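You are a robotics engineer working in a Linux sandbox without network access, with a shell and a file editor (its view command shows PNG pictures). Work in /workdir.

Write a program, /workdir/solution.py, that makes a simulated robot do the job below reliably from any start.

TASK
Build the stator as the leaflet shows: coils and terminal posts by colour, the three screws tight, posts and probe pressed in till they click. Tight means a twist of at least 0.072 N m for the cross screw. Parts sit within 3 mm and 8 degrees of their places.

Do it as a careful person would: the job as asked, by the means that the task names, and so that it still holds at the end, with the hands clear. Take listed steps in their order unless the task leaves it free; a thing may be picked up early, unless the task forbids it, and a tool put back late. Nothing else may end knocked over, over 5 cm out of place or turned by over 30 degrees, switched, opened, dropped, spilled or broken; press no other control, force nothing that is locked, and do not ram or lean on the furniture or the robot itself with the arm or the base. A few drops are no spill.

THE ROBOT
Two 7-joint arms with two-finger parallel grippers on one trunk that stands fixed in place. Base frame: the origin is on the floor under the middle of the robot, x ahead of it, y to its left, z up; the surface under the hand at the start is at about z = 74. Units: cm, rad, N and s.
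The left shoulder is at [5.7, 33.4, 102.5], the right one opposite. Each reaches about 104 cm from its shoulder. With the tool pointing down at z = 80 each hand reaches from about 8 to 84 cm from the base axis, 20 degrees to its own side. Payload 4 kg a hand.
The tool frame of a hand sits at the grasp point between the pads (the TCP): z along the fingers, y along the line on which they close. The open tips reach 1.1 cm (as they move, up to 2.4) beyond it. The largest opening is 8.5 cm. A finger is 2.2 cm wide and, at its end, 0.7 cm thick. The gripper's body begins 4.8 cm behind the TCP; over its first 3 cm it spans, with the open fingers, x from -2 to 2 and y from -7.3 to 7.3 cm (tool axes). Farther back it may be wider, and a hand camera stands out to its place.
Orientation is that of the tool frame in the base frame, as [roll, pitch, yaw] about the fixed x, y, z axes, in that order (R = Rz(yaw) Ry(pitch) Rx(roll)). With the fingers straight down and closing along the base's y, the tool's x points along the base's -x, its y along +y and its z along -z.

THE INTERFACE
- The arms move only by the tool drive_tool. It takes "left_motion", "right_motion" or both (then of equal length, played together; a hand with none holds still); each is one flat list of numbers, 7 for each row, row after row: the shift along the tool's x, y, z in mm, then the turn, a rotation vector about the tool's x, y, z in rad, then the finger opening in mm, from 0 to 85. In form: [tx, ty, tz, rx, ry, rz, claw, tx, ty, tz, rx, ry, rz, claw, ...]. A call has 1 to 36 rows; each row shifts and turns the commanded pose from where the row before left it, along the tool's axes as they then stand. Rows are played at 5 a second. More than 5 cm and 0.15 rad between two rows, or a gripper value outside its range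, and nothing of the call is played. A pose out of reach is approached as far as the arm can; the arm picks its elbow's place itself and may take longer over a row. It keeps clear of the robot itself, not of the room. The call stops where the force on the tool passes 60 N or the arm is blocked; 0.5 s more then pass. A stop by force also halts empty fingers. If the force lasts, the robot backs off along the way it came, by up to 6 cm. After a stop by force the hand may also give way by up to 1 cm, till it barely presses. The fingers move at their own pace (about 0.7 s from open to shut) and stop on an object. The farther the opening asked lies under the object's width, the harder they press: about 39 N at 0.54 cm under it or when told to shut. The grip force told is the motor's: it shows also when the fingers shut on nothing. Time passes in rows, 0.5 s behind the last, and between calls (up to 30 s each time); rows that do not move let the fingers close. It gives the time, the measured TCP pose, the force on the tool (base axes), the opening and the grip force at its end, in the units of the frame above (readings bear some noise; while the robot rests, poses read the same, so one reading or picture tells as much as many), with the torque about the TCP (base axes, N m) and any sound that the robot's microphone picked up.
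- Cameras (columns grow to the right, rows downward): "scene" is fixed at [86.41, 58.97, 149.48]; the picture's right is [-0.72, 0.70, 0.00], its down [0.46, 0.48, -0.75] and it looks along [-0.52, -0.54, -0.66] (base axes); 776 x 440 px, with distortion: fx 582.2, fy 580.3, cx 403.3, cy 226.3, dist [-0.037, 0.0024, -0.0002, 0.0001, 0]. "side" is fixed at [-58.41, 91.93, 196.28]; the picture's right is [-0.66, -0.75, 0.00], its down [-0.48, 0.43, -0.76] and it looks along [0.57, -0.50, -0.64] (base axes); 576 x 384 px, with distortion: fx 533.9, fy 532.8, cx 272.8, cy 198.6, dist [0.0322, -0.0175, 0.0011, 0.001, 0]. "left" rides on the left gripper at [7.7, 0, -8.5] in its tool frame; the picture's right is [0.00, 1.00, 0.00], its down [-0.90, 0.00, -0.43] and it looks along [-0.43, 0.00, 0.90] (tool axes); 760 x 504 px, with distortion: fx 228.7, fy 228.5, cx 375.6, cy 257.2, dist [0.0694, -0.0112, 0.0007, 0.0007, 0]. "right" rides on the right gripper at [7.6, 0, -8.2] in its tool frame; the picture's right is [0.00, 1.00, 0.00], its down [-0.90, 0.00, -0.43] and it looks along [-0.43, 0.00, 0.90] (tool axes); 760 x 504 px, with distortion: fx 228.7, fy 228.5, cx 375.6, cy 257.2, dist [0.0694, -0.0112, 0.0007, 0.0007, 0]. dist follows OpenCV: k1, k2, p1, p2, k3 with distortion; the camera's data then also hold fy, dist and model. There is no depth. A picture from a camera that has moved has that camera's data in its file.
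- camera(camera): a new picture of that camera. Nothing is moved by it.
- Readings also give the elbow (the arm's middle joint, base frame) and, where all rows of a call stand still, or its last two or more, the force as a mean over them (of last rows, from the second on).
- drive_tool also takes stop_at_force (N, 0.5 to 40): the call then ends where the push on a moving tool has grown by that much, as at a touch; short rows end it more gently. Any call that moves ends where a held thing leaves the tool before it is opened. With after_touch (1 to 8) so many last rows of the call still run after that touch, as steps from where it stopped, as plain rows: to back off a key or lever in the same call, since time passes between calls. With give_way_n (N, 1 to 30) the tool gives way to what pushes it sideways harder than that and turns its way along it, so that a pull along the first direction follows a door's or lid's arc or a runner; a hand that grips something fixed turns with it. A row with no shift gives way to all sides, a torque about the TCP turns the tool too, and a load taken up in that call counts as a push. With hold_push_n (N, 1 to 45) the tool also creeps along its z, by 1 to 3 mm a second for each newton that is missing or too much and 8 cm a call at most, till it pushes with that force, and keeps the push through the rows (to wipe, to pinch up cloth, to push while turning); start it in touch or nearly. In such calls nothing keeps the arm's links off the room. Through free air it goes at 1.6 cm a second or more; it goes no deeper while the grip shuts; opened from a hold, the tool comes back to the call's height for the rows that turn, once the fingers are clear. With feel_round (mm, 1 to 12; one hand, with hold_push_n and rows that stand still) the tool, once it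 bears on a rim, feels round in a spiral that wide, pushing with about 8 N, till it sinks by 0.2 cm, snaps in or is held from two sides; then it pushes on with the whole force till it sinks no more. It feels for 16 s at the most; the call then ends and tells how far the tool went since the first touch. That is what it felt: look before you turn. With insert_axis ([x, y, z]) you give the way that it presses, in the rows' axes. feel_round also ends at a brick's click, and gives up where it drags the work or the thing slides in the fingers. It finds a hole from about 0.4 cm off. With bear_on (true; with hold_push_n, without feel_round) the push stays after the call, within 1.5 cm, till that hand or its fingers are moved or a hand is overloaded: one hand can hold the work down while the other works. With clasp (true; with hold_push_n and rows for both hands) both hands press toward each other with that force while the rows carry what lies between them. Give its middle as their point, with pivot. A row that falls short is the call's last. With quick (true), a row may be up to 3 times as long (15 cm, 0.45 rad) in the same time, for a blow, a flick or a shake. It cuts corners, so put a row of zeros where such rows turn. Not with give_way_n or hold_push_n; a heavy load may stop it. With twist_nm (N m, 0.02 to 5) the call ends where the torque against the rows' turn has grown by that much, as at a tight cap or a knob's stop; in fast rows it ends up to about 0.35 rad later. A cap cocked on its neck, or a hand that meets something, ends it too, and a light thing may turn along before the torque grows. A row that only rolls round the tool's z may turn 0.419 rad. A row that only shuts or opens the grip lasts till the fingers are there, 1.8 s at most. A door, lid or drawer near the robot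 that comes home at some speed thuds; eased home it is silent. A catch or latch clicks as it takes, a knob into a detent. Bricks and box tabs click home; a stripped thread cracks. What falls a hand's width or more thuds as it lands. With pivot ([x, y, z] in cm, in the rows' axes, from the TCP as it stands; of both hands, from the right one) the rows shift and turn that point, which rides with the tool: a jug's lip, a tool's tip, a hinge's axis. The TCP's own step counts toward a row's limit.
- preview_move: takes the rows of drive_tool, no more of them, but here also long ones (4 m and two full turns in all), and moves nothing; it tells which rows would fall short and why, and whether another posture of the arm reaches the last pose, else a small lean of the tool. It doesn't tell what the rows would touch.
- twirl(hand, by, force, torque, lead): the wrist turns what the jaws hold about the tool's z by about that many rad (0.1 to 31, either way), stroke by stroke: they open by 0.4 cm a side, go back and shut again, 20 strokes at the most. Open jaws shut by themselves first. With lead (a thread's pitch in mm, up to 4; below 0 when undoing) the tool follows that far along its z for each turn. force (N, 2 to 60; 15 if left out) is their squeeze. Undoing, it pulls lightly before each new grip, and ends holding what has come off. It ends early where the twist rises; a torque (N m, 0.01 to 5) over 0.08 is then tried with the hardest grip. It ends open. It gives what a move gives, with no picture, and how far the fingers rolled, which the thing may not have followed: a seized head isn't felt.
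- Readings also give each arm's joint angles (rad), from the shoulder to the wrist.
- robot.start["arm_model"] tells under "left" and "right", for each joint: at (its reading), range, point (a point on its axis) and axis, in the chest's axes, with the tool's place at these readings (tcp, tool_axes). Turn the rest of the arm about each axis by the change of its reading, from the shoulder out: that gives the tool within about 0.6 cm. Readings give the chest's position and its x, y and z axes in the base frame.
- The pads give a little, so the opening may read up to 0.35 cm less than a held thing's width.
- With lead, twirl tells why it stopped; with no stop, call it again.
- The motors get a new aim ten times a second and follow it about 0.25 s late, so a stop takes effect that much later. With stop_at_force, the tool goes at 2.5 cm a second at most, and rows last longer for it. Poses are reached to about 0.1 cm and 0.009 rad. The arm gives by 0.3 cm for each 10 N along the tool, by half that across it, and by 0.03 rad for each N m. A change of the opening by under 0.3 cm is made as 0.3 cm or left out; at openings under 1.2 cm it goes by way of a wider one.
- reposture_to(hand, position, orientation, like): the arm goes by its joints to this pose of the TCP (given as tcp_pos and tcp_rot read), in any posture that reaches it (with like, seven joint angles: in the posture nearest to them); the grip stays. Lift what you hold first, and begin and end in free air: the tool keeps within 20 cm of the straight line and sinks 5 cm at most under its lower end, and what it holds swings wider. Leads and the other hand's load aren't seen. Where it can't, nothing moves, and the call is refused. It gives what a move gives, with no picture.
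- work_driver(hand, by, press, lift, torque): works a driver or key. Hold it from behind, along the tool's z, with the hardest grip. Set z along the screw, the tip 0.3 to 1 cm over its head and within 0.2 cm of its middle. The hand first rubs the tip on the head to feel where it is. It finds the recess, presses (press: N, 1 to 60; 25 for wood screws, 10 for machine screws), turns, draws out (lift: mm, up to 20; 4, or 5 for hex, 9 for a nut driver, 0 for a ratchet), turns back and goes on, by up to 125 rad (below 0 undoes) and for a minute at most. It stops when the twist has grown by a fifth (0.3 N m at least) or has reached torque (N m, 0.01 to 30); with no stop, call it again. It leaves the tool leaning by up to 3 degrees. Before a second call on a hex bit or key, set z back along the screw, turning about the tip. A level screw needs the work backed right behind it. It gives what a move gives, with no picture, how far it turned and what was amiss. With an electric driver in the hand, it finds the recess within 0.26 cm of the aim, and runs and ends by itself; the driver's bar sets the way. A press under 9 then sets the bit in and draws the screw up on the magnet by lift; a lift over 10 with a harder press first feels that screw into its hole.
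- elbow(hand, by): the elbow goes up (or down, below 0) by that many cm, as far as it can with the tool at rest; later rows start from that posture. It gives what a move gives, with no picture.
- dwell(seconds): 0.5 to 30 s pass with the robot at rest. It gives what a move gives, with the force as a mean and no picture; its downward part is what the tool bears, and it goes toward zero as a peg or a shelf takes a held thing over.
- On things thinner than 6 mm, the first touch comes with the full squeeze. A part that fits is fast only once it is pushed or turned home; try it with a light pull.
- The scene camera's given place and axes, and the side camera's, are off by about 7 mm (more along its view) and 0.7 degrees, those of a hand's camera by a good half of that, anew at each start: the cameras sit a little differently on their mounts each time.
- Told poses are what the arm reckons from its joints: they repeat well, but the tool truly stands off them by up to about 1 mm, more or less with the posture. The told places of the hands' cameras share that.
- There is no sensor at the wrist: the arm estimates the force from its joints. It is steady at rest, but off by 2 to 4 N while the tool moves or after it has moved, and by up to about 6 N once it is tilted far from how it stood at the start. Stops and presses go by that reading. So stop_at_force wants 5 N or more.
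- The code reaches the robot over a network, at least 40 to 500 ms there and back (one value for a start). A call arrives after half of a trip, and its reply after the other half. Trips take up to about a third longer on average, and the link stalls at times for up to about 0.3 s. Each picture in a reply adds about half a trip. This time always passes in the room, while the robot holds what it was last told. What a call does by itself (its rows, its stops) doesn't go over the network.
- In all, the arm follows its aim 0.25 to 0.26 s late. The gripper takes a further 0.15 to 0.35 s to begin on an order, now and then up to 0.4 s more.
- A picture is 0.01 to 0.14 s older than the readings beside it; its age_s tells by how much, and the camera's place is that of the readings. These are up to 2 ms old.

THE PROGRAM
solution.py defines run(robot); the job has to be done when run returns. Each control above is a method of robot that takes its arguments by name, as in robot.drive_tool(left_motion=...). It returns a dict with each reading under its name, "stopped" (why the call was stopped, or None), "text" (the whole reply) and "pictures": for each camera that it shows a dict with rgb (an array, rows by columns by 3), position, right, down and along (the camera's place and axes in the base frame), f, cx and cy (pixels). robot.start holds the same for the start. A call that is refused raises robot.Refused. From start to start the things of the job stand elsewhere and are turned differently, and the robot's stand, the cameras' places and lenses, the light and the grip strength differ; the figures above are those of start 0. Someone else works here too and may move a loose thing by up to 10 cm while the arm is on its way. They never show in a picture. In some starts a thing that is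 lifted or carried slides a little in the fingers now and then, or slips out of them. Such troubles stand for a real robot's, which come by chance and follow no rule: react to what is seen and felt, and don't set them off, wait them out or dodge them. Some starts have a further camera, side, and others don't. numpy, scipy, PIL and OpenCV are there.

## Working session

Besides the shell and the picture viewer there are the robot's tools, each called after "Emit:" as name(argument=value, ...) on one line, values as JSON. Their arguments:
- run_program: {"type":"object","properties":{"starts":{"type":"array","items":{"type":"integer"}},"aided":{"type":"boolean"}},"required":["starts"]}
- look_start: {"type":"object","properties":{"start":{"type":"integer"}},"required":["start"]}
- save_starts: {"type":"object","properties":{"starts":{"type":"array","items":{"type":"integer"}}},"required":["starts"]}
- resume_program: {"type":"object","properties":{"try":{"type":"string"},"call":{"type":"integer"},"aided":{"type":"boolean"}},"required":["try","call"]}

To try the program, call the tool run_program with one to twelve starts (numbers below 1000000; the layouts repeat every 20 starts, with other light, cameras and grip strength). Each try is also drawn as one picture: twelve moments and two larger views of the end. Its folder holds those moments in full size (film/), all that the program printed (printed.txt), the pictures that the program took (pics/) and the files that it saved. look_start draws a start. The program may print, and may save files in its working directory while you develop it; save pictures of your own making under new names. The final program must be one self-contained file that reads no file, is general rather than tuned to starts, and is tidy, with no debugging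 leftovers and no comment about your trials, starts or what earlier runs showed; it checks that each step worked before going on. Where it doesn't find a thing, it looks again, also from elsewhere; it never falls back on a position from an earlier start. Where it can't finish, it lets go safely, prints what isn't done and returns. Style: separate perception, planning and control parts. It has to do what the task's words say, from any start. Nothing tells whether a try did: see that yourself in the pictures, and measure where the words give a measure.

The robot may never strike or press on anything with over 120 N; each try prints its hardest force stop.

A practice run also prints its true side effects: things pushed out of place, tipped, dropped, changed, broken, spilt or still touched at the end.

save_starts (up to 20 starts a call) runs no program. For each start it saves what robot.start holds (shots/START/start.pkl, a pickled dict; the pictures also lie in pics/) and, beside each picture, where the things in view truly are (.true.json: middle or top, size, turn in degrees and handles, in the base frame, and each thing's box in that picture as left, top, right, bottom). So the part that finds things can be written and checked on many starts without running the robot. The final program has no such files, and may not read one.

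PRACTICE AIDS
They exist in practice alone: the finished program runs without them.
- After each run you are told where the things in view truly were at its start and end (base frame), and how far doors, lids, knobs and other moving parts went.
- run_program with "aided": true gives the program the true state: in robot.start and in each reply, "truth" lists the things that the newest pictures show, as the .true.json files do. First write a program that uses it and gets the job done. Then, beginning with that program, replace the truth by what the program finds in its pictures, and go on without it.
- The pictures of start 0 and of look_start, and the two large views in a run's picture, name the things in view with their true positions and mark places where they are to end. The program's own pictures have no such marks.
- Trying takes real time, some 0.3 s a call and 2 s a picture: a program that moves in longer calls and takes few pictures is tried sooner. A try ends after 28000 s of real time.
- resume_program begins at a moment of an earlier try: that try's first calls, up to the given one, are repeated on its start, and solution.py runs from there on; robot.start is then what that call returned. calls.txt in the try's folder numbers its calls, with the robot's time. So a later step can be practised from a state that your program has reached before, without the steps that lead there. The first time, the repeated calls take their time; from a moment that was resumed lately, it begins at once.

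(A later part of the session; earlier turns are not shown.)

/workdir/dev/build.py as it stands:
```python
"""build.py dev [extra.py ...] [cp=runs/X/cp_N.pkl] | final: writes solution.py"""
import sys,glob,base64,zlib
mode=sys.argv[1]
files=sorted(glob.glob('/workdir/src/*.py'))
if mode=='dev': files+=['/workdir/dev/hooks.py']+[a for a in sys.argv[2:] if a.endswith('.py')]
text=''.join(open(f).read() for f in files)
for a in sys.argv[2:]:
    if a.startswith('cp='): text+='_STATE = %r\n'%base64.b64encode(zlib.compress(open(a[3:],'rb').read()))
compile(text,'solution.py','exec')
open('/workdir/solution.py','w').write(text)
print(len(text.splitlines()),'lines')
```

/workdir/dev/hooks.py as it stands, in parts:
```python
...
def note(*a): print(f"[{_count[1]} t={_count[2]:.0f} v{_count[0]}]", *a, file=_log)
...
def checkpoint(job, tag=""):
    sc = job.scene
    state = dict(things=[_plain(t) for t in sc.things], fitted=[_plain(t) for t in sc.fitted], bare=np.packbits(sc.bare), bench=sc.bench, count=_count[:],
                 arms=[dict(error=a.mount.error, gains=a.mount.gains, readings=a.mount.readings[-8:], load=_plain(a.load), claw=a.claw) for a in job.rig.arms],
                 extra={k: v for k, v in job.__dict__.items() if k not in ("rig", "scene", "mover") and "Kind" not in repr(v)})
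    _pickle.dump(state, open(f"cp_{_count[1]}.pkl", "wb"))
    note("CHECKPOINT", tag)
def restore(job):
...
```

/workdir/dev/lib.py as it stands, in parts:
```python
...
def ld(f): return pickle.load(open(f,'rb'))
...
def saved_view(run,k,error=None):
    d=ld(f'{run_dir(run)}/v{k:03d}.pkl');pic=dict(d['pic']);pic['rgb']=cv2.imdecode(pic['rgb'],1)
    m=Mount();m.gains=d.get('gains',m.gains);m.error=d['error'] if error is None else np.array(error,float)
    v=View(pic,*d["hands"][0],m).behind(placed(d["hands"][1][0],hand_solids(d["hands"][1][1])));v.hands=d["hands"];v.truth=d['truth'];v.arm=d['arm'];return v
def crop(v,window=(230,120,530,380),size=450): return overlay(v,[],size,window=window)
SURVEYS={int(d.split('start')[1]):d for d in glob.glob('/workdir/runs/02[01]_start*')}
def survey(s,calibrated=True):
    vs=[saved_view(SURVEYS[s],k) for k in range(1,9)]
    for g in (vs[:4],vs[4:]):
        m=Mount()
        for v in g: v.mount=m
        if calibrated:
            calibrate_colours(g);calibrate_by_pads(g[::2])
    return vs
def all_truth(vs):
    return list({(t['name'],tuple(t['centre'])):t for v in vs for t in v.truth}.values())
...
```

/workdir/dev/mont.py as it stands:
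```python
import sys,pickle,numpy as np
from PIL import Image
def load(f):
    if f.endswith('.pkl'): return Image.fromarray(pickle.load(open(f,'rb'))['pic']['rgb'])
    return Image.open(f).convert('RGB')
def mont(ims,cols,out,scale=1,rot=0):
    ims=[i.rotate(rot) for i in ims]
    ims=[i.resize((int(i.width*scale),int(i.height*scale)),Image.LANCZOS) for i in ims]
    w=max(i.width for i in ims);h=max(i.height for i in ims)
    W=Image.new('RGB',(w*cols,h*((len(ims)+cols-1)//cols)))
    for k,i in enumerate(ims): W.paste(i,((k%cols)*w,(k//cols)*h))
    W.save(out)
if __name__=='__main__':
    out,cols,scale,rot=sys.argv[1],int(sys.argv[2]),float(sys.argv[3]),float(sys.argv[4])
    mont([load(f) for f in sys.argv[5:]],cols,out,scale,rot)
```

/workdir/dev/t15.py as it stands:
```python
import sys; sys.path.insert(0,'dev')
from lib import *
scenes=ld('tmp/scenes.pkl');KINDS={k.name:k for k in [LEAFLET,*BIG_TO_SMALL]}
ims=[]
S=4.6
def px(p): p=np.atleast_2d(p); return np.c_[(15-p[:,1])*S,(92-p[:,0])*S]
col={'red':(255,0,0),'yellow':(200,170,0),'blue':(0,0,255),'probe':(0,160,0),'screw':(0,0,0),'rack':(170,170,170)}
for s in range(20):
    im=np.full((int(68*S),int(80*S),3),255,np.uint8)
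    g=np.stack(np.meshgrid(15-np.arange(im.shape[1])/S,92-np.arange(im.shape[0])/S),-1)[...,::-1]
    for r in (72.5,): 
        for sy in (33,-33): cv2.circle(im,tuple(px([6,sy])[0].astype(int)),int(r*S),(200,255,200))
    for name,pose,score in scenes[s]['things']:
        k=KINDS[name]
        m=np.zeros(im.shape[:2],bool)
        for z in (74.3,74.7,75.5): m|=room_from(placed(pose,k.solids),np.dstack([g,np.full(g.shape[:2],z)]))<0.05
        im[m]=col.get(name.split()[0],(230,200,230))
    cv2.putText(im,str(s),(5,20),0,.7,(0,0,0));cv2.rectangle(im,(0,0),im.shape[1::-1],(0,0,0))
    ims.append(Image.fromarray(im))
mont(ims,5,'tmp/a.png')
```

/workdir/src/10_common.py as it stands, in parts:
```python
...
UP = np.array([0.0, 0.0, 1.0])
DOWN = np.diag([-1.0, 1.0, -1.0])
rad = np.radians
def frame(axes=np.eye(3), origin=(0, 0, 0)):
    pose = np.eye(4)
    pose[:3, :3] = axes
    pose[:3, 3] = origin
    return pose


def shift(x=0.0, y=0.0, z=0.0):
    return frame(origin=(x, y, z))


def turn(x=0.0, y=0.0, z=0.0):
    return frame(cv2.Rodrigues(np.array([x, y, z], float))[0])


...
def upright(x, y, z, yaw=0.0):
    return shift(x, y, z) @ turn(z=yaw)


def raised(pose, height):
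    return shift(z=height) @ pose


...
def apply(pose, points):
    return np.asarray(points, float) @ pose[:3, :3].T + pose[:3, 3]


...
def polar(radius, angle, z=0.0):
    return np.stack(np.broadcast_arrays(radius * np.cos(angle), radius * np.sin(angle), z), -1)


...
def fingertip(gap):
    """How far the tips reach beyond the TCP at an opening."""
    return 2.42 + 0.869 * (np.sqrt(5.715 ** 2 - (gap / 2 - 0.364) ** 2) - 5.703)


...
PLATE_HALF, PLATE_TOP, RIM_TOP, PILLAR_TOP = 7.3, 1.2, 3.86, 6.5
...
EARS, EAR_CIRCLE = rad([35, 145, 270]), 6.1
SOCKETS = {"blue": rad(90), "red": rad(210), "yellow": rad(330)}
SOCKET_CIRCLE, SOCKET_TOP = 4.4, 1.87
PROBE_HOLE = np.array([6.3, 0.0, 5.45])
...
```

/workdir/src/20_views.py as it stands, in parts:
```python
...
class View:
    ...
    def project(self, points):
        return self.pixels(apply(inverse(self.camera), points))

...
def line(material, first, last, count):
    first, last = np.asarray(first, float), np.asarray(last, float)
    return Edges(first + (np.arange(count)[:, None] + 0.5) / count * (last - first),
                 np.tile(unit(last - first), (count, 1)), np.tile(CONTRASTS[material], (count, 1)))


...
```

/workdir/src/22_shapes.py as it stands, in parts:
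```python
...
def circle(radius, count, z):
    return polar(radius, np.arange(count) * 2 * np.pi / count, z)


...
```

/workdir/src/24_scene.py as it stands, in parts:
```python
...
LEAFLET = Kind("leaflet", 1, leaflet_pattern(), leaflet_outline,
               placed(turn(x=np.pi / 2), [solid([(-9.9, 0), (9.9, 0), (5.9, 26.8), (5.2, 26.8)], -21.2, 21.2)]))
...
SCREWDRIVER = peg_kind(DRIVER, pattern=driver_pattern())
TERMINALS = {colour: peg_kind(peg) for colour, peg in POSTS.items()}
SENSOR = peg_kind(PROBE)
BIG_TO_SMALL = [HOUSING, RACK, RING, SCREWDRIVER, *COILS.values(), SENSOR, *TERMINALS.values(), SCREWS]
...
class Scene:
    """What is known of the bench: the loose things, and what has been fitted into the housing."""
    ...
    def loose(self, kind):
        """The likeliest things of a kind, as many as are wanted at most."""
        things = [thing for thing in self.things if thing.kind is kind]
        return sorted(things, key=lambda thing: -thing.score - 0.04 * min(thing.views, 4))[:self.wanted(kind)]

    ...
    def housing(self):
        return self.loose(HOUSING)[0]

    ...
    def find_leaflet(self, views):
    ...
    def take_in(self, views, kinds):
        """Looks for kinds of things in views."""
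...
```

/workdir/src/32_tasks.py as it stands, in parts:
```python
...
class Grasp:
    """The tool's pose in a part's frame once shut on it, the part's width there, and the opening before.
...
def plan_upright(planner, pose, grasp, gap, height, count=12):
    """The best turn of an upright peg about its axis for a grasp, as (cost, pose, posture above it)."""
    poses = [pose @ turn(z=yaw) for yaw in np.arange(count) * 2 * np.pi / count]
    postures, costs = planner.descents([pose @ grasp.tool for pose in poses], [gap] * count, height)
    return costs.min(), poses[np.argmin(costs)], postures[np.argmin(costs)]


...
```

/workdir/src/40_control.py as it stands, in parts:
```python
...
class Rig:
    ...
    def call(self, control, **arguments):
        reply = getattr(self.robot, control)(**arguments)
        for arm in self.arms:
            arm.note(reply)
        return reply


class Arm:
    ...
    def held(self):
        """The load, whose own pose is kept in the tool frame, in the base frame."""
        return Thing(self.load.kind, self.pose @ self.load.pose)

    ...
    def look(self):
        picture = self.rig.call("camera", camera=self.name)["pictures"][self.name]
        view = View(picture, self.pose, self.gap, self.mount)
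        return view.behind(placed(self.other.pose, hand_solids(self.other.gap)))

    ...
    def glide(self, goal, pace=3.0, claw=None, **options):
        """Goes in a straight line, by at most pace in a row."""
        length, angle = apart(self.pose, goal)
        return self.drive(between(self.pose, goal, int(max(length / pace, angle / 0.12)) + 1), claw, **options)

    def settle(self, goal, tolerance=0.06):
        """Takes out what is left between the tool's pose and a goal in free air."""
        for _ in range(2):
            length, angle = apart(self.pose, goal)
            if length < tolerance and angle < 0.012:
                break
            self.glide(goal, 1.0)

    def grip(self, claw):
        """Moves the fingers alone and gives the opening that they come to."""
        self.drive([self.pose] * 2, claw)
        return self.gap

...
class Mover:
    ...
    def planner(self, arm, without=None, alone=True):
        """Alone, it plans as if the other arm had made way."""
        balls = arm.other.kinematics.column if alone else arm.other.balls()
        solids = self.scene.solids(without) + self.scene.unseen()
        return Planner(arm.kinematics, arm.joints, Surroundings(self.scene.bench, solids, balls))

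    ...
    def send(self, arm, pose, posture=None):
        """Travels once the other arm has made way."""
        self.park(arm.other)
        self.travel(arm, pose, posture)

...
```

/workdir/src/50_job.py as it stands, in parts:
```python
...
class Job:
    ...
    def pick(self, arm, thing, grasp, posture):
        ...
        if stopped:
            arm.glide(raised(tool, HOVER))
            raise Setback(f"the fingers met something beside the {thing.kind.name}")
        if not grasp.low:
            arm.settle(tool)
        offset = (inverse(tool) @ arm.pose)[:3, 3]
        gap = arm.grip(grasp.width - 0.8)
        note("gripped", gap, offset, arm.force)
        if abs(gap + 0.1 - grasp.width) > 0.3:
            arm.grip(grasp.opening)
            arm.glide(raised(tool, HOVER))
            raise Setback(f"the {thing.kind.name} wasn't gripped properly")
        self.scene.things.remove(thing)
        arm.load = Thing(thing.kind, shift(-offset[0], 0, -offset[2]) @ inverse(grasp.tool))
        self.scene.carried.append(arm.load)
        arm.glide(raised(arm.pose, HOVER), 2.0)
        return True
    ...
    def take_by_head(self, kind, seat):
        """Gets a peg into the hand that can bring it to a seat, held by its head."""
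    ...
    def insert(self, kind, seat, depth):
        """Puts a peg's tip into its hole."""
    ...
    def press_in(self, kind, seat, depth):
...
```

View /workdir/tmp/a.png

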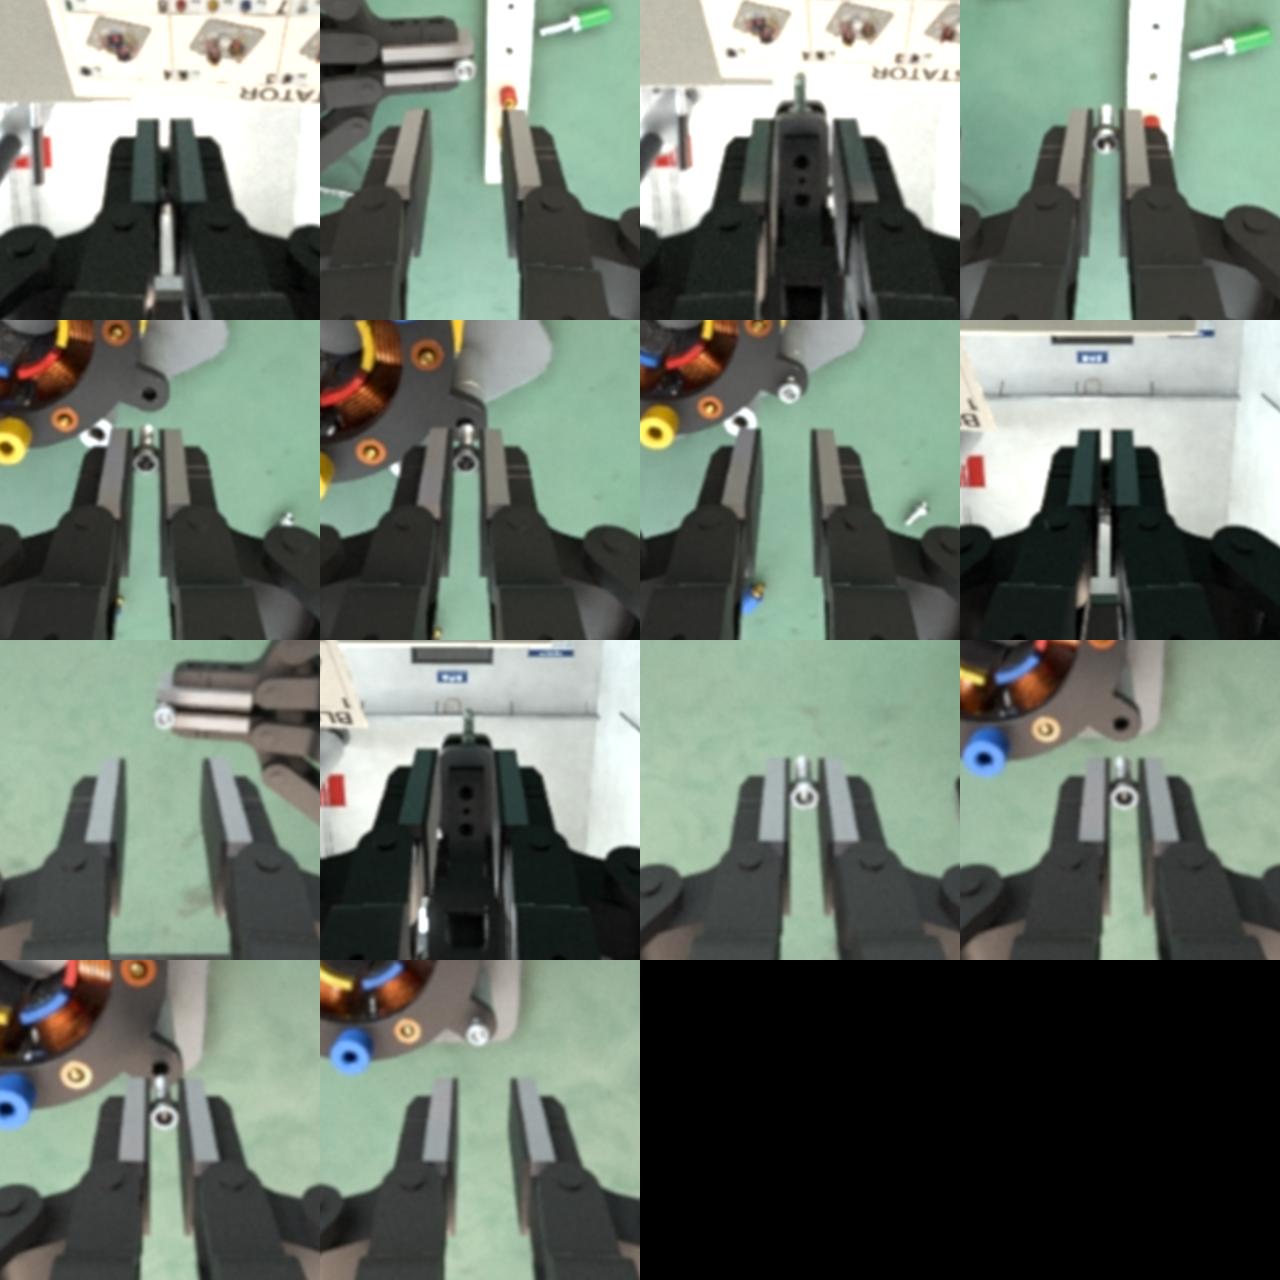

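```bash
cd /workdir && python - <<'EOF'
p='dev/lib.py'; s=open(p).read()
s=s.replace("def survey(s,","SURVEYS.update({7:'/workdir/runs/023_start7',14:'/workdir/runs/023_start14'})\ndef survey(s,")
open(p,'w').write(s)
EOF
cat > dev/t14.py <<'EOF'
import os; os.environ['OMP_NUM_THREADS']=os.environ['OPENBLAS_NUM_THREADS']='1'
import sys; sys.path.insert(0,'dev')
from lib import *
from multiprocessing import Pool
cv2.setNumThreads(1)
KINDS={k.name:k for k in [LEAFLET,*BIG_TO_SMALL]}
def one(s):
    vs=survey(s); sc=Scene(); sc.find_leaflet(vs); sc.take_in(vs,BIG_TO_SMALL)
    things=[t for k in KINDS.values() for t in sc.loose(k)]
    return dict(things=[(t.kind.name,t.pose,t.score) for t in things],bare=sc.bare,truth=all_truth([v for v in vs if v.truth]))
with Pool(2) as p: scenes=dict(enumerate(p.map(one,range(20))))
pickle.dump(scenes,open('tmp/scenes.pkl','wb'))
EOF
time python dev/t14.py; python dev/t15.py
```

```text
real	4m7.152s
user	7m26.310s
sys	0m2.499s
```

View /workdir/tmp/a.png

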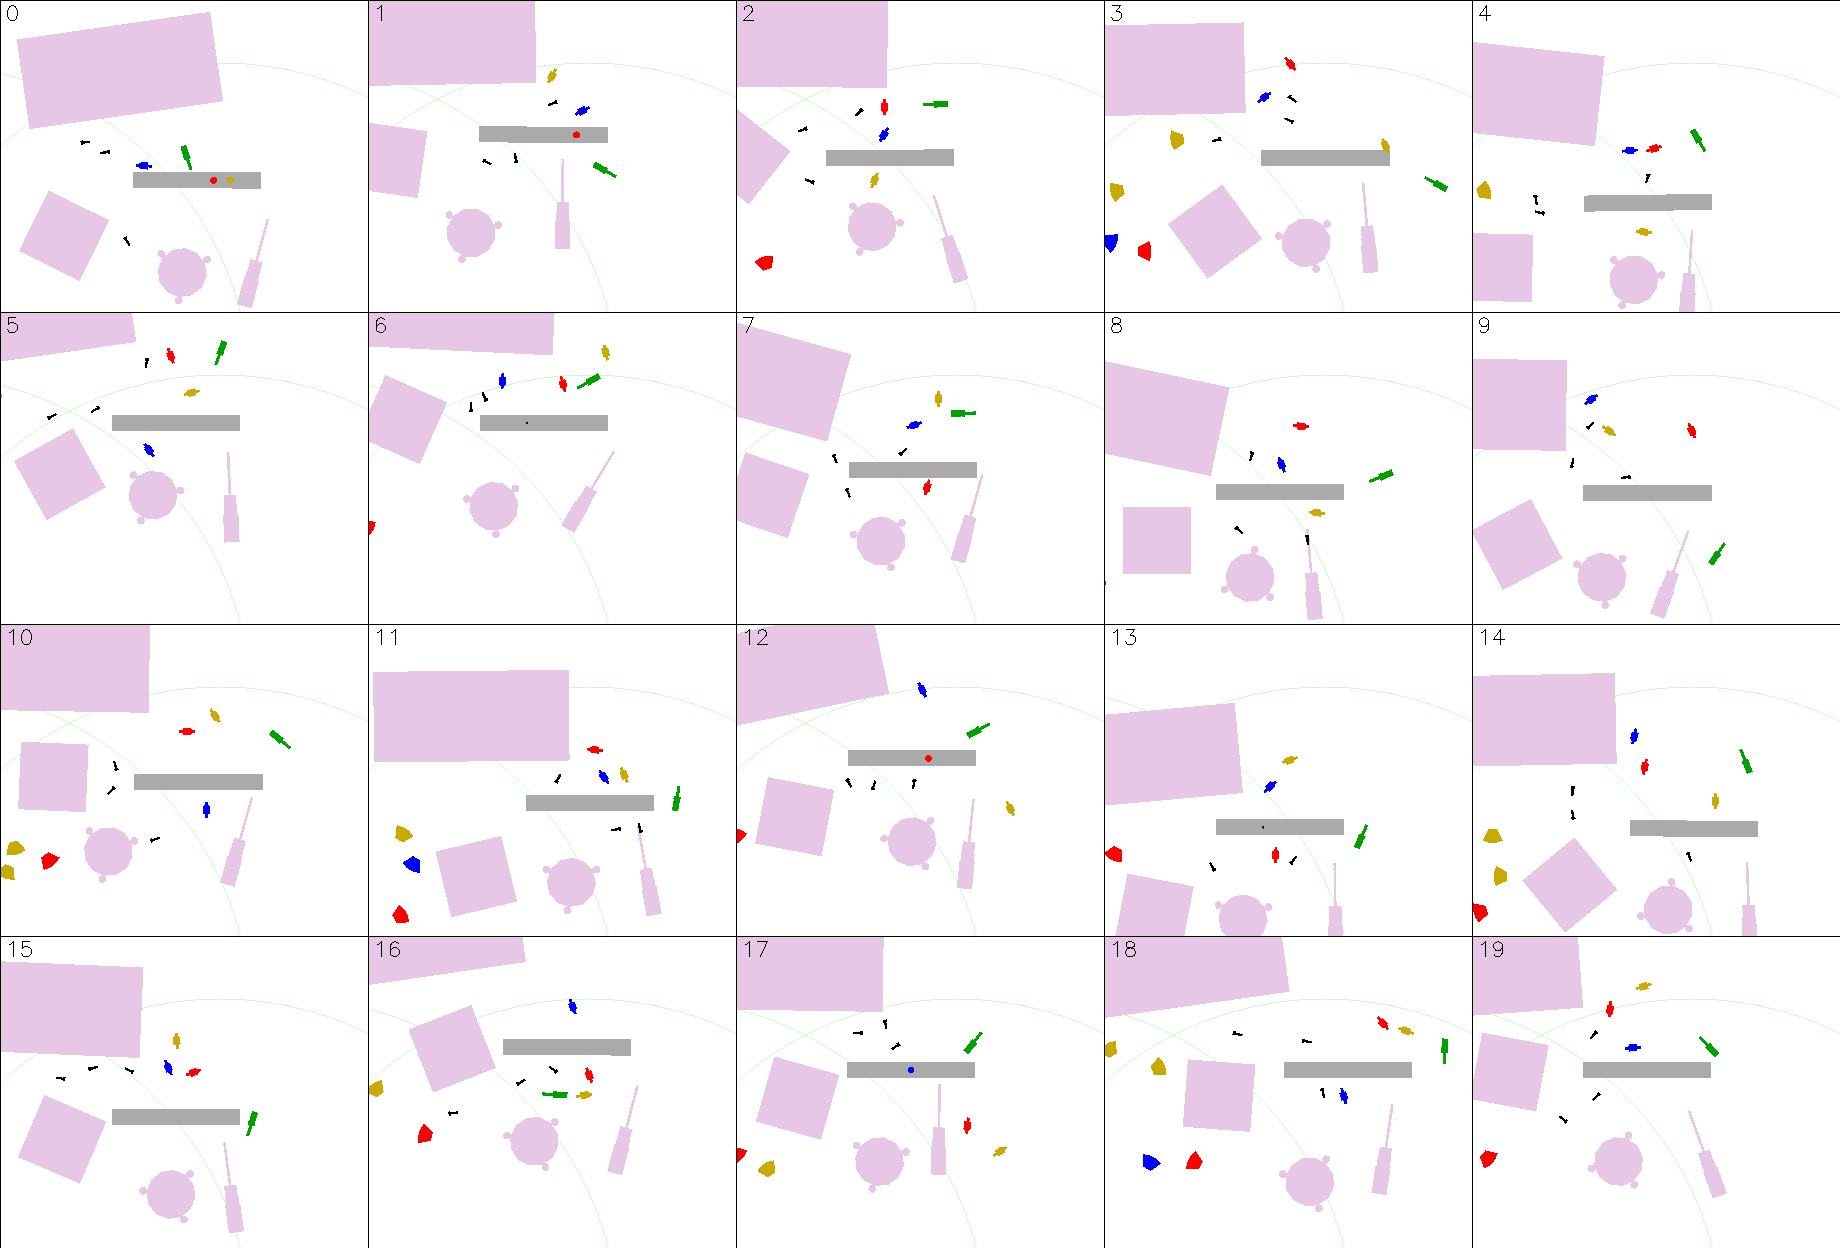

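```bash
cd /workdir && cat > dev/exp/e8.py <<'EOF'


def run(robot):
    job = Job(robot); restore(job)
    for colour in ("red", "yellow"):
        job.press_in(TERMINALS[colour], shift(*polar(SOCKET_CIRCLE, SOCKETS[colour], PILLAR_TOP + SOCKET_TOP - 0.9)), 0.9); checkpoint(job)
    job.press_in(SENSOR, shift(*(PROBE_HOLE - 2.4 * UP)), 2.4); checkpoint(job)
EOF
python dev/build.py dev dev/exp/e8.py cp=runs/027_start0/cp_229.pkl; python - <<'EOF'
import sys; sys.path.insert(0,'dev')
from lib import *
sc=ld('tmp/scenes.pkl')
for s in (0,1,2,3,5):
    print([t for t in sc[s]['truth'] if 'driver' in t['name']])
print([t for t in sc[0]['truth'] if 'post' in t['name'] or 'probe' in t['name']])
EOF
ls runs/019_start0
```

```text
2048 lines
[{'name': 'cross screwdriver', 'centre': [35.6, -41.2, 75.5], 'size': [20.4, 3.4, 3.1], 'yaw': -16.0, 'tilt': 0, 'foot_top_z': [74.0, 77.1], 'handles': [[30.2, -39.6, 75.5]]}]
[{'name': 'cross screwdriver', 'centre': [47.8, -27.3, 75.5], 'size': [20.4, 3.4, 3.1], 'yaw': -1.0, 'tilt': 0, 'foot_top_z': [74.0, 77.1], 'handles': [[42.2, -27.2, 75.5]]}]
[{'name': 'cross screwdriver', 'centre': [41.0, -30.3, 75.5], 'size': [20.4, 3.4, 3.1], 'yaw': 19.0, 'tilt': 0, 'foot_top_z': [74.0, 77.1], 'handles': [[35.7, -32.1, 75.5]]}]
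[{'name': 'cross screwdriver', 'centre': [43.1, -42.0, 75.5], 'size': [20.4, 3.4, 3.1], 'yaw': 5.0, 'tilt': 0, 'foot_top_z': [74.0, 77.1], 'handles': [[37.4, -42.5, 75.5]]}]
[{'name': 'cross screwdriver', 'centre': [52.2, -34.7, 75.5], 'size': [20.4, 3.4, 3.1], 'yaw': 1.0, 'tilt': 0, 'foot_top_z': [74.0, 77.1], 'handles': [[46.6, -34.8, 75.5]]}]
[{'name': 'red terminal post', 'centre': [53.0, -31.6, 76.1], 'size': [1.4, 1.4, 3.4], 'yaw': -90.0, 'tilt': 0, 'foot_top_z': [74.4, 77.8]}, {'name': 'yellow terminal post', 'centre': [53.0, -35.2, 76.1], 'size': [1.4, 1.4, 3.4], 'yaw': -90.0, 'tilt': 0, 'foot_top_z': [74.4, 77.8]}, {'name': 'blue terminal post', 'centre': [56.1, -16.5, 74.7], 'size': [1.4, 1.4, 3.4], 'yaw': 87.0, 'tilt': 90, 'foot_top_z': [74.0, 75.4]}, {'name': 'temperature probe', 'centre': [57.9, -25.8, 74.7], 'size': [1.4, 1.4, 5.4], 'yaw': 16.0, 'tilt': 91, 'foot_top_z': [73.9, 75.5]}]
calls.txt
film
film.png
pics
printed.txt
solution.py
v001.pkl
v002.pkl
v003.pkl
v004.pkl
v005.pkl
v006.pkl
v007.pkl
v008.pkl
v009.pkl
```

Emit:
resume_program(try="027_start0", call=229, aided=true)

```text
start 0: the program ran to its end; ended at 600 s after 79 calls; force stops 0; side effects: none; picture: runs/029_start0/film.png
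truly, at the start (base frame, cm): stator housing middle [41.1, 1.2, 77.3], turned -26.0 degrees; red stator coil middle [33.6, 17.3, 77.1], turned 15.0 degrees; yellow stator coil middle [57.7, 25.6, 77.1], turned -81.0 degrees; blue stator coil middle [33.5, 44.4, 77.1], turned 132.0 degrees; red stator coil middle [48.4, 30.8, 77.1], turned 9.0 degrees; yellow stator coil middle [42.5, 20.5, 77.1], turned -7.0 degrees; blue stator coil middle [33.8, 27.3, 77.1], turned 22.0 degrees; connection ring middle [32.1, -24.6, 74.9], turned -97.0 degrees; cross screw middle [39.9, -12.3, 74.3], turned 153.0 degrees; cross screw middle [61.2, -3.8, 74.3], turned -24.0 degrees; cross screw middle [59.2, -7.5, 74.4], turned 104.0 degrees; red terminal post middle [53.0, -31.6, 76.1], turned -90.0 degrees; yellow terminal post middle [53.0, -35.2, 76.1], turned -90.0 degrees; blue terminal post middle [56.1, -16.5, 74.7], turned 87.0 degrees; temperature probe middle [57.9, -25.8, 74.7], turned 16.0 degrees; leaflet middle [77.1, -10.8, 87.3], turned -82.0 degrees
truly, at the end (base frame, cm): stator housing middle [41.1, 1.2, 77.3], turned -26.0 degrees; red stator coil middle [38.2, 2.7, 78.4], turned 154.0 degrees; yellow stator coil middle [38.4, -0.6, 78.4], turned -145.0 degrees; blue stator coil middle [41.3, -2.0, 78.4], turned -86.0 degrees; red stator coil middle [44.0, -0.2, 78.4], turned -26.0 degrees; yellow stator coil middle [43.8, 3.0, 78.4], turned 34.0 degrees; blue stator coil middle [40.8, 4.5, 78.4], turned 94.0 degrees; connection ring middle [40.7, 0.4, 81.5], turned -26.0 degrees; cross screw middle [47.1, 2.2, 81.2], turned -173.0 degrees; cross screw middle [61.2, -3.8, 74.3], turned -24.0 degrees; cross screw middle [38.2, 6.6, 81.2], turned 152.0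 degrees; red terminal post middle [36.7, 0.9, 83.3], turned -43.0 degrees; yellow terminal post middle [43.6, -2.4, 83.2], turned -54.0 degrees; blue terminal post middle [56.1, -16.5, 74.7], turned 87.0 degrees; temperature probe middle [46.7, -1.6, 80.5], turned -88.0 degrees; cross screwdriver middle [35.6, -41.2, 75.5], turned -16.0 degrees
```

```bash
cd /workdir && cat runs/029_start0/log.txt | cut -c1-260; python - <<'EOF'
import sys; sys.path.insert(0,'dev')
from lib import *
n=len(glob.glob('runs/029_start0/v*.pkl'))
ims=[crop(saved_view(29,k),(290,200,470,380),256) for k in range(1,n+1)]
ims+=[crop(saved_view(19,k),(290,200,470,380),256) for k in (5,7,9)]
mont(ims,5,'tmp/a.png')
for k in range(1,n+1):
    v=saved_view(29,k); print(k,v.arm,v.tool[:3,3],v.gap,[(t['name'][:3],t['centre'],t['tilt']) for t in v.truth if 'red term' in t['name'] or 'yellow term' in t['name'] or 'probe' in t['name']])
EOF
```

```text
[233 t=463 v1] pick red post right [ 52.93 -31.34  76.19] 0.9 [0.09 0.  ]
[237 t=470 v1] gripped 1.39 [-0.04  0.01  0.01] [ 1.5  0.  -0.6]
[240 t=475 v2] in hand 0.5534472234150362 [-0.16  0.04  0.18] [-0.13  0.01  0.01] housing True [ 0.1  -0.04 -0.02]
[245 t=481 v3]    drive_tool: stopped in row 12 (right hand): the force on the tool changed by as much as was asked | 
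[245 t=481 v3] inserted [ 0.   -0.06  0.2 ] [ 1.4  0.3 -0.3]
[246 t=483 v3]    drive_tool: stopped in row 7 (right hand): the force on the tool changed by as much as was asked | 
[246 t=483 v3] pressed [0.04 0.02 0.18] [ 1.3  0.1 -0.6]
[247 t=487 v3]    drive_tool: stopped in row 15 (right hand): the force on the tool changed by as much as was asked | 
[247 t=487 v3] pressed [ 0.1   0.09 -0.51] [1.1 0.3 0.7]
[248 t=490 v3] pressed [ 0.08  0.07 -0.54] [-2.6 -2.5 28.1]
[251 t=493 v4] CHECKPOINT 
[255 t=499 v5] pick yellow post right [ 52.93 -34.94  76.19] 0.9 [0.09 0.  ]
[258 t=506 v5] gripped 1.39 [0.01 0.01 0.  ] [ 1.1 -1.3 -0.1]
[261 t=510 v6] in hand 0.641904139338935 [ 0.05 -0.06  0.05] [-0.02  0.93 -0.03] housing True [-0.02 -0.04 -0.02]
[264 t=514 v7]    drive_tool: stopped in row 7 (right hand): the force on the tool changed by as much as was asked | 
[264 t=514 v7] inserted [ 0.03 -0.06  0.89] [ 0.6  0.4 -0.8]
[265 t=517 v7]    drive_tool: stopped in row 3 (right hand): it sank and bears again, or is held from two sides | the right tool went since the first touch: [-0.01, 0.08, -0.71]
[265 t=517 v7] felt [0.04 0.01 0.2 ] [ 0.   0.2 -0.1]
[266 t=519 v7]    drive_tool: stopped in row 7 (right hand): the force on the tool changed by as much as was asked | 
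[266 t=519 v7] pressed [ 0.06 -0.01  0.19] [-0.2  0.3  0.4]
[267 t=523 v7]    drive_tool: stopped in row 15 (right hand): the force on the tool changed by as much as was asked | heard: snap
[267 t=523 v7] pressed [ 0.14  0.03 -0.53] [ 0.6  0.4 -0.3]
[268 t=525 v7] pressed [ 0.09  0.02 -0.54] [-2.4 -6.3 26.5]
[271 t=529 v8] CHECKPOINT 
[275 t=535 v9] pick probe right [ 57.99 -25.75  74.79] 0.83 [0.21 0.02]
[278 t=542 v9]    drive_tool: stopped in row 11 (right hand): the force on the tool changed by as much as was asked | 
[278 t=542 v9] touch [ 0.04  0.02 -0.21] [1.6 0.  0. ]
[279 t=544 v9] gripped 0.61 [ 0.04 -0.01  0.  ] [ 1.9  0.2 -0.6]
[280 t=545 v9] meeting [50.69 20.33 85.09] [-0.38  0.92 -0.  ] 0.9999999999999997 [ 0.41  1.41 -0.01  1.04 -1.58  1.55  2.45]
[289 t=566 v11] taker gap 1.29 [ 1.  -0.9  0.2] [-0.5  3.  -0.9]
[297 t=579 v14] in hand 0.590257866478665 [-0.06 -0.02  0.  ] [-0.26  0.29 -0.01] housing True [-0.04  0.06  0.05]
[302 t=586 v15]    drive_tool: stopped in row 12 (left hand): the force on the tool changed by as much as was asked | 
[302 t=586 v15] inserted [0.08 0.01 1.52] [ 2.3 -0.4  1.7]
[303 t=589 v15]    drive_tool: stopped in row 14 (left hand): the force on the tool changed by as much as was asked | 
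[303 t=589 v15] pressed [ 0.09 -0.06  0.67] [ 1.4 -1.4  0.8]
[304 t=593 v15]    drive_tool: stopped in row 17 (left hand): the force on the tool changed by as much as was asked | 
[304 t=593 v15] pressed [ 0.22 -0.01 -0.26] [ 3.7 -1.8  2.9]
[305 t=596 v15] pressed [ 0.2  -0.05 -0.29] [ 1.3  3.5 30.5]
[308 t=600 v16] CHECKPOINT 
1 right [ 52.987 -31.299  86.213] 2.69 [('red', [53.0, -31.6, 76.1], 0), ('yel', [53.0, -35.2, 76.1], 0), ('tem', [57.9, -25.8, 74.7], 91)]
2 right [36.518  1.013 88.712] 1.39 [('red', [36.5, 0.9, 86.5], 3), ('yel', [53.0, -35.2, 76.1], 0), ('tem', [57.9, -25.8, 74.7], 91)]
3 right [36.702  0.956 86.676] 1.39 [('red', [36.7, 0.9, 84.5], 3), ('yel', [53.0, -35.2, 76.1], 0), ('tem', [57.9, -25.8, 74.7], 91)]
4 right [36.559  0.808 88.834] 1.97 [('red', [36.7, 0.8, 83.3], 0), ('yel', [53.0, -35.2, 76.1], 0), ('tem', [57.9, -25.8, 74.7], 91)]
5 right [ 52.909 -34.98   86.153] 2.75 [('red', [36.7, 0.8, 83.3], 0), ('yel', [53.0, -35.2, 76.1], 0), ('tem', [57.9, -25.8, 74.7], 91)]
6 right [43.523 -2.343 88.741] 1.39 [('red', [36.7, 0.8, 83.3], 0), ('yel', [43.5, -2.3, 86.6], 2), ('tem', [57.9, -25.8, 74.7], 91)]
7 right [43.615 -2.415 86.688] 1.39 [('red', [36.7, 0.8, 83.3], 0), ('yel', [43.7, -2.4, 84.5], 2), ('tem', [57.9, -25.8, 74.7], 91)]
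8 right [43.415 -2.382 88.875] 1.97 [('red', [36.8, 0.9, 83.3], 0), ('yel', [43.6, -2.4, 83.2], 0), ('tem', [57.9, -25.8, 74.7], 91)]
9 right [ 56.303 -26.09   84.559] 1.67 [('red', [36.8, 0.9, 83.3], 0), ('yel', [43.6, -2.4, 83.2], 0), ('tem', [57.9, -25.8, 74.7], 91)]
10 right [50.664 20.416 85.201] 0.61 [('red', [36.8, 0.9, 83.3], 0), ('yel', [43.6, -2.4, 83.2], 0), ('tem', [50.0, 21.9, 86.7], 1)]
11 left [49.944 21.932 95.821] 2.55 [('red', [36.8, 0.9, 83.3], 0), ('yel', [43.6, -2.4, 83.2], 0), ('tem', [50.0, 21.9, 86.7], 1)]
12 right [52.534 15.782 85.207] 1.8 [('red', [36.8, 0.9, 83.3], 0), ('yel', [43.6, -2.4, 83.2], 0), ('tem', [50.0, 21.9, 86.7], 1)]
13 left [49.971 21.957 90.785] 1.29 [('red', [36.8, 0.9, 83.3], 0), ('yel', [43.6, -2.4, 83.2], 0), ('tem', [50.0, 21.9, 86.7], 1)]
14 left [46.659 -1.526 88.772] 1.29 [('red', [36.8, 0.9, 83.3], 0), ('yel', [43.6, -2.4, 83.2], 0), ('tem', [46.7, -1.5, 84.6], 1)]
15 left [46.66  -1.517 86.844] 1.29 [('red', [36.8, 0.9, 83.3], 0), ('yel', [43.6, -2.4, 83.2], 0), ('tem', [46.6, -1.5, 82.7], 1)]
16 left [46.281 -1.523 87.297] 1.84 [('red', [36.7, 0.9, 83.3], 0), ('yel', [43.6, -2.4, 83.2], 0), ('tem', [46.7, -1.6, 80.5], 1)]
```

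View /workdir/tmp/a.png

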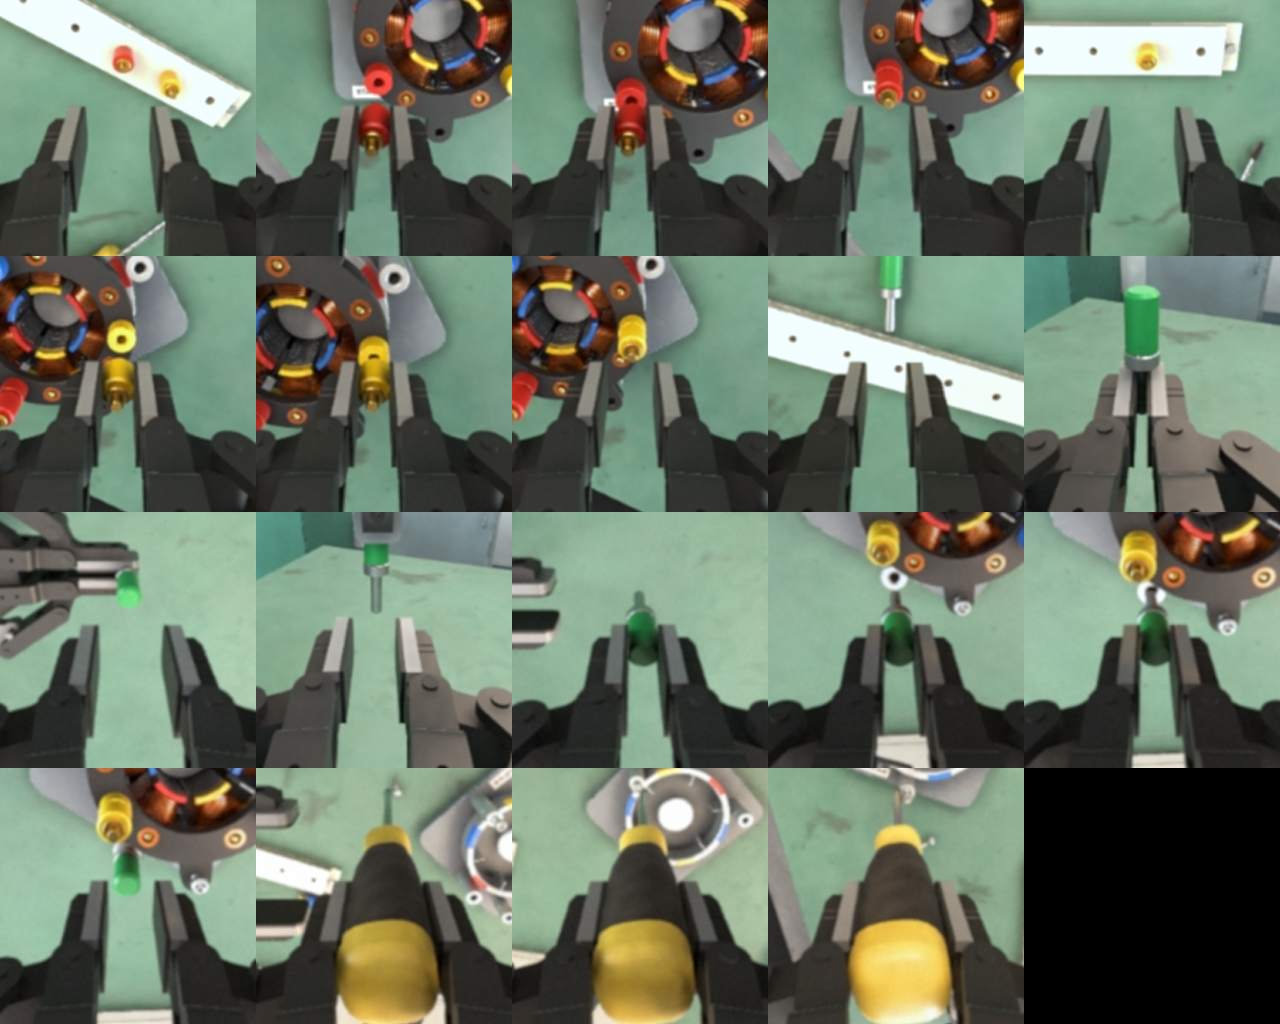

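```bash
cd /workdir
python - <<'EOF'
p='/workdir/src/50_job.py'; s=open(p).read()
s=s.replace("abs(gap + 0.1 - grasp.width) > 0.3","abs(gap - grasp.width) > 0.13 + 0.08 * grasp.width")
open(p,'w').write(s)
EOF
cat > dev/exp/e9.py <<'EOF'


def run(robot):
    job = Job(robot); restore(job); sc = job.scene
    def truth(name): return [(t["centre"], t["tilt"]) for t in job.rig.last["truth"] if name in t["name"]]
    arm = job.rig.left
    for name, top, off in (("probe", PROBE_HOLE + (3.0 + .75) * UP, 0), ("red term", polar(SOCKET_CIRCLE, SOCKETS["red"], PILLAR_TOP + SOCKET_TOP + 2.6), 0)):
        arm.grip(0)
        g = Grasp(frame(DOWN) @ shift(0, off, -fingertip(0)), 0, 0)
        _, pose, posture = plan_upright(job.mover.planner(arm), sc.housing.pose @ shift(*top) @ shift(z=.1), g, 0, 3)
        tool = pose @ g.tool @ shift(z=.1)
        job.mover.send(arm, raised(tool, 3), posture)
        arm.glide(raised(tool, .8), 1); arm.settle(raised(tool, .8))
        arm.glide(raised(tool, -1), .15, stop_at_force=6); note("touch", (arm.pose - tool)[:3, 3], arm.force)
        for force in (12, 20, 28, 36, 45):
            r = job.rig.call("drive_tool", left_motion=[0, 0, 0, 0, 0, 0, 0] * 6, hold_push_n=force)
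            note("push", force, (arm.pose - tool)[:3, 3], arm.force, arm.gap)
        arm.glide(raised(tool, 5), 1.5); arm.look(); note(truth(name))
    checkpoint(job)
    seat = shift(*polar(EAR_CIRCLE, EARS[0], PILLAR_TOP + 1.7))
    taker = job.take_by_head(SCREWDRIVER, seat); giver = taker.other
    note("driver", truth("driver"), taker.held.middle)
    checkpoint(job, "held")
    p = apply(giver.pose, [5, 0, 6]); tip = apply(taker.held.pose, [0, 0, 4.7])
    taker.glide(shift(z=p[2] - tip[2]) @ taker.pose)
    base = taker.pose; q = taker.joints[6]
    for roll in (0, 1.57, 3.14):
        taker.glide(base @ turn(z=-np.sign(q) * roll)); giver.look(); note(roll, taker.joints, truth("driver"), taker.held.middle)
    checkpoint(job, "seen")
EOF
python dev/build.py dev dev/exp/e9.py cp=runs/029_start0/cp_308.pkl
```

```text
2070 lines
```

Emit:
resume_program(try="029_start0", call=308, aided=true)

```text
start 0: the program crashed; ended at 663 s after 37 calls; force stops 0; side effects: none; picture: runs/030_start0/film.png
truly, at the start (base frame, cm): stator housing middle [41.1, 1.2, 77.3], turned -26.0 degrees; red stator coil middle [33.6, 17.3, 77.1], turned 15.0 degrees; yellow stator coil middle [57.7, 25.6, 77.1], turned -81.0 degrees; blue stator coil middle [33.5, 44.4, 77.1], turned 132.0 degrees; red stator coil middle [48.4, 30.8, 77.1], turned 9.0 degrees; yellow stator coil middle [42.5, 20.5, 77.1], turned -7.0 degrees; blue stator coil middle [33.8, 27.3, 77.1], turned 22.0 degrees; connection ring middle [32.1, -24.6, 74.9], turned -97.0 degrees; cross screw middle [39.9, -12.3, 74.3], turned 153.0 degrees; cross screw middle [61.2, -3.8, 74.3], turned -24.0 degrees; cross screw middle [59.2, -7.5, 74.4], turned 104.0 degrees; red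 terminal post middle [53.0, -31.6, 76.1], turned -90.0 degrees; yellow terminal post middle [53.0, -35.2, 76.1], turned -90.0 degrees; blue terminal post middle [56.1, -16.5, 74.7], turned 87.0 degrees; temperature probe middle [57.9, -25.8, 74.7], turned 16.0 degrees; leaflet middle [77.1, -10.8, 87.3], turned -82.0 degrees
truly, at the end (base frame, cm): stator housing middle [41.1, 1.2, 77.3], turned -26.0 degrees; red stator coil middle [38.2, 2.7, 78.4], turned 154.0 degrees; yellow stator coil middle [38.4, -0.6, 78.4], turned -145.0 degrees; blue stator coil middle [41.3, -2.0, 78.4], turned -86.0 degrees; red stator coil middle [44.0, -0.2, 78.4], turned -26.0 degrees; yellow stator coil middle [43.8, 3.0, 78.4], turned 34.0 degrees; blue stator coil middle [40.8, 4.5, 78.4], turned 93.0 degrees; connection ring middle [40.7, 0.5, 81.5], turned -26.0 degrees; cross screw middle [47.1, 2.2, 81.2], turned -173.0 degrees; cross screw middle [61.2, -3.8, 74.3], turned -24.0 degrees; cross screw middle [38.2, 6.6, 81.2], turned 152.0 degrees; red terminal post middle [36.7, 1.0, 83.2], turned -42.0 degrees; yellow terminal post middle [43.6, -2.4, 83.2], turned -54.0 degrees; blue terminal post middle [56.1, -16.5, 74.7], turned 87.0 degrees; temperature probe middle [46.7, -1.5, 80.5], turned -88.0 degrees; cross screwdriver middle [35.6, -41.2, 75.5], turned -18.0 degrees
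Traceback (most recent call last):
  File "solution.py", line 2061, in run
    taker = job.take_by_head(SCREWDRIVER, seat); giver = taker.other
  File "solution.py", line 1910, in take_by_head
    if not self.pick(giver, thing, grasp, posture):
           ~~~~~~~~~^^^^^^^^^^^^^^^^^^^^^^^^^^^^^^
  File "solution.py", line 1771, in pick
    raise Setback(f"the {thing.kind.name} wasn't gripped properly")
<run_path>.Setback: the screwdriver wasn't gripped properly
```

```bash
cd /workdir && cat runs/030_start0/log.txt | cut -c1-260; python - <<'EOF'
import sys; sys.path.insert(0,'dev')
from lib import *
v=saved_view(30,3)
t=[t for t in v.truth if 'driver' in t['name']][0]; print(t)
P=upright(*t['centre'],rad(t['yaw']))
S=60
xs=np.arange(-11,11,1/S); ys=np.arange(-2.5,2.5,1/S)
G=np.stack(np.broadcast_arrays(xs[None],ys[:,None],0.05),-1)
uv=v.project(apply(P,G))
im=np.clip(cv2.remap(v.image,uv.astype(np.float32),None,cv2.INTER_CUBIC),0,255).astype(np.uint8)
for x in range(-11,11):
    cv2.line(im,((x+11)*S,0),((x+11)*S,25),(255,0,255)); cv2.putText(im,str(x),((x+11)*S+2,22),0,.5,(0,0,0))
for y in (-1.5,0,1.5): 
    for x in range(0,im.shape[1],20): cv2.circle(im,(x,int((y+2.5)*S)),1,(255,0,255))
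W=Image.new('RGB',(1320,300+504)); W.paste(Image.fromarray(im),(0,0)); W.paste(Image.fromarray(v.rgb),(0,300)); W.paste(crop(saved_view(30,1),(290,160,470,340),504),(770,300)); W.save('tmp/a.png')
EOF
```

```text
[312 t=606 v0]    drive_tool: stopped in row 12 (left hand): the force on the tool changed by as much as was asked | 
[312 t=606 v0] touch [ 0.02  0.05 -0.13] [ 2.1 -0.6  2. ]
[313 t=608 v0] push 12 [ 0.12  0.01 -0.12] [ 1.1  0.6 12.4] 0.0
[314 t=610 v0] push 20 [ 0.13  0.   -0.13] [-0.8  2.4 19.3] 0.0
[315 t=612 v0] push 28 [ 0.15 -0.02 -0.14] [-2.6  5.5 29.2] 0.0
[316 t=614 v0] push 36 [ 0.18 -0.04 -0.16] [-5.2  5.1 37.2] 0.0
[317 t=616 v0] push 45 [ 0.2  -0.05 -0.18] [-7.   7.1 45.4] 0.0
[319 t=617 v1] [([46.7, -1.5, 80.5], 1)]
[326 t=627 v1]    drive_tool: stopped in row 10 (left hand): the force on the tool changed by as much as was asked | 
[326 t=627 v1] touch [ 0.   -0.08 -0.09] [0.7 0.  0.4]
[327 t=628 v1] push 12 [ 0.03 -0.1  -0.14] [-1.3  0.3 11.6] 0.0
[328 t=630 v1]    drive_tool: None | heard: snap
[328 t=630 v1] push 20 [-0.01 -0.09 -0.26] [-1.2  2.  19. ] 0.0
[329 t=632 v1] push 28 [-0.01 -0.09 -0.28] [-4.3  4.5 28.3] 0.0
[330 t=634 v1] push 36 [-0.02 -0.1  -0.28] [-6.1  6.2 36.1] 0.0
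[331 t=636 v1] push 45 [-0.02 -0.1  -0.29] [-7.   7.3 45.5] 0.0
[333 t=637 v2] [([36.7, 1.0, 83.2], 0)]
[333 t=637 v2] CHECKPOINT 
[337 t=650 v3] pick screwdriver right [ 35.13 -41.05  75.67] 0.68 [0.21 0.01]
[342 t=659 v3]    drive_tool: stopped in row 9 (right hand): the force on the tool changed by as much as was asked | 
[342 t=659 v3] touch [ 0.02 -0.   -0.24] [ 1.4  0.9 -0.8]
[343 t=660 v3] gripped 3.16 [ 0.02 -0.01  0.  ] [1.9 2.2 1.5]
{'name': 'cross screwdriver', 'centre': [35.6, -41.2, 75.5], 'size': [20.4, 3.4, 3.1], 'yaw': -16.0, 'tilt': 0, 'foot_top_z': [74.0, 77.1], 'handles': [[30.2, -39.6, 75.5]]}
```

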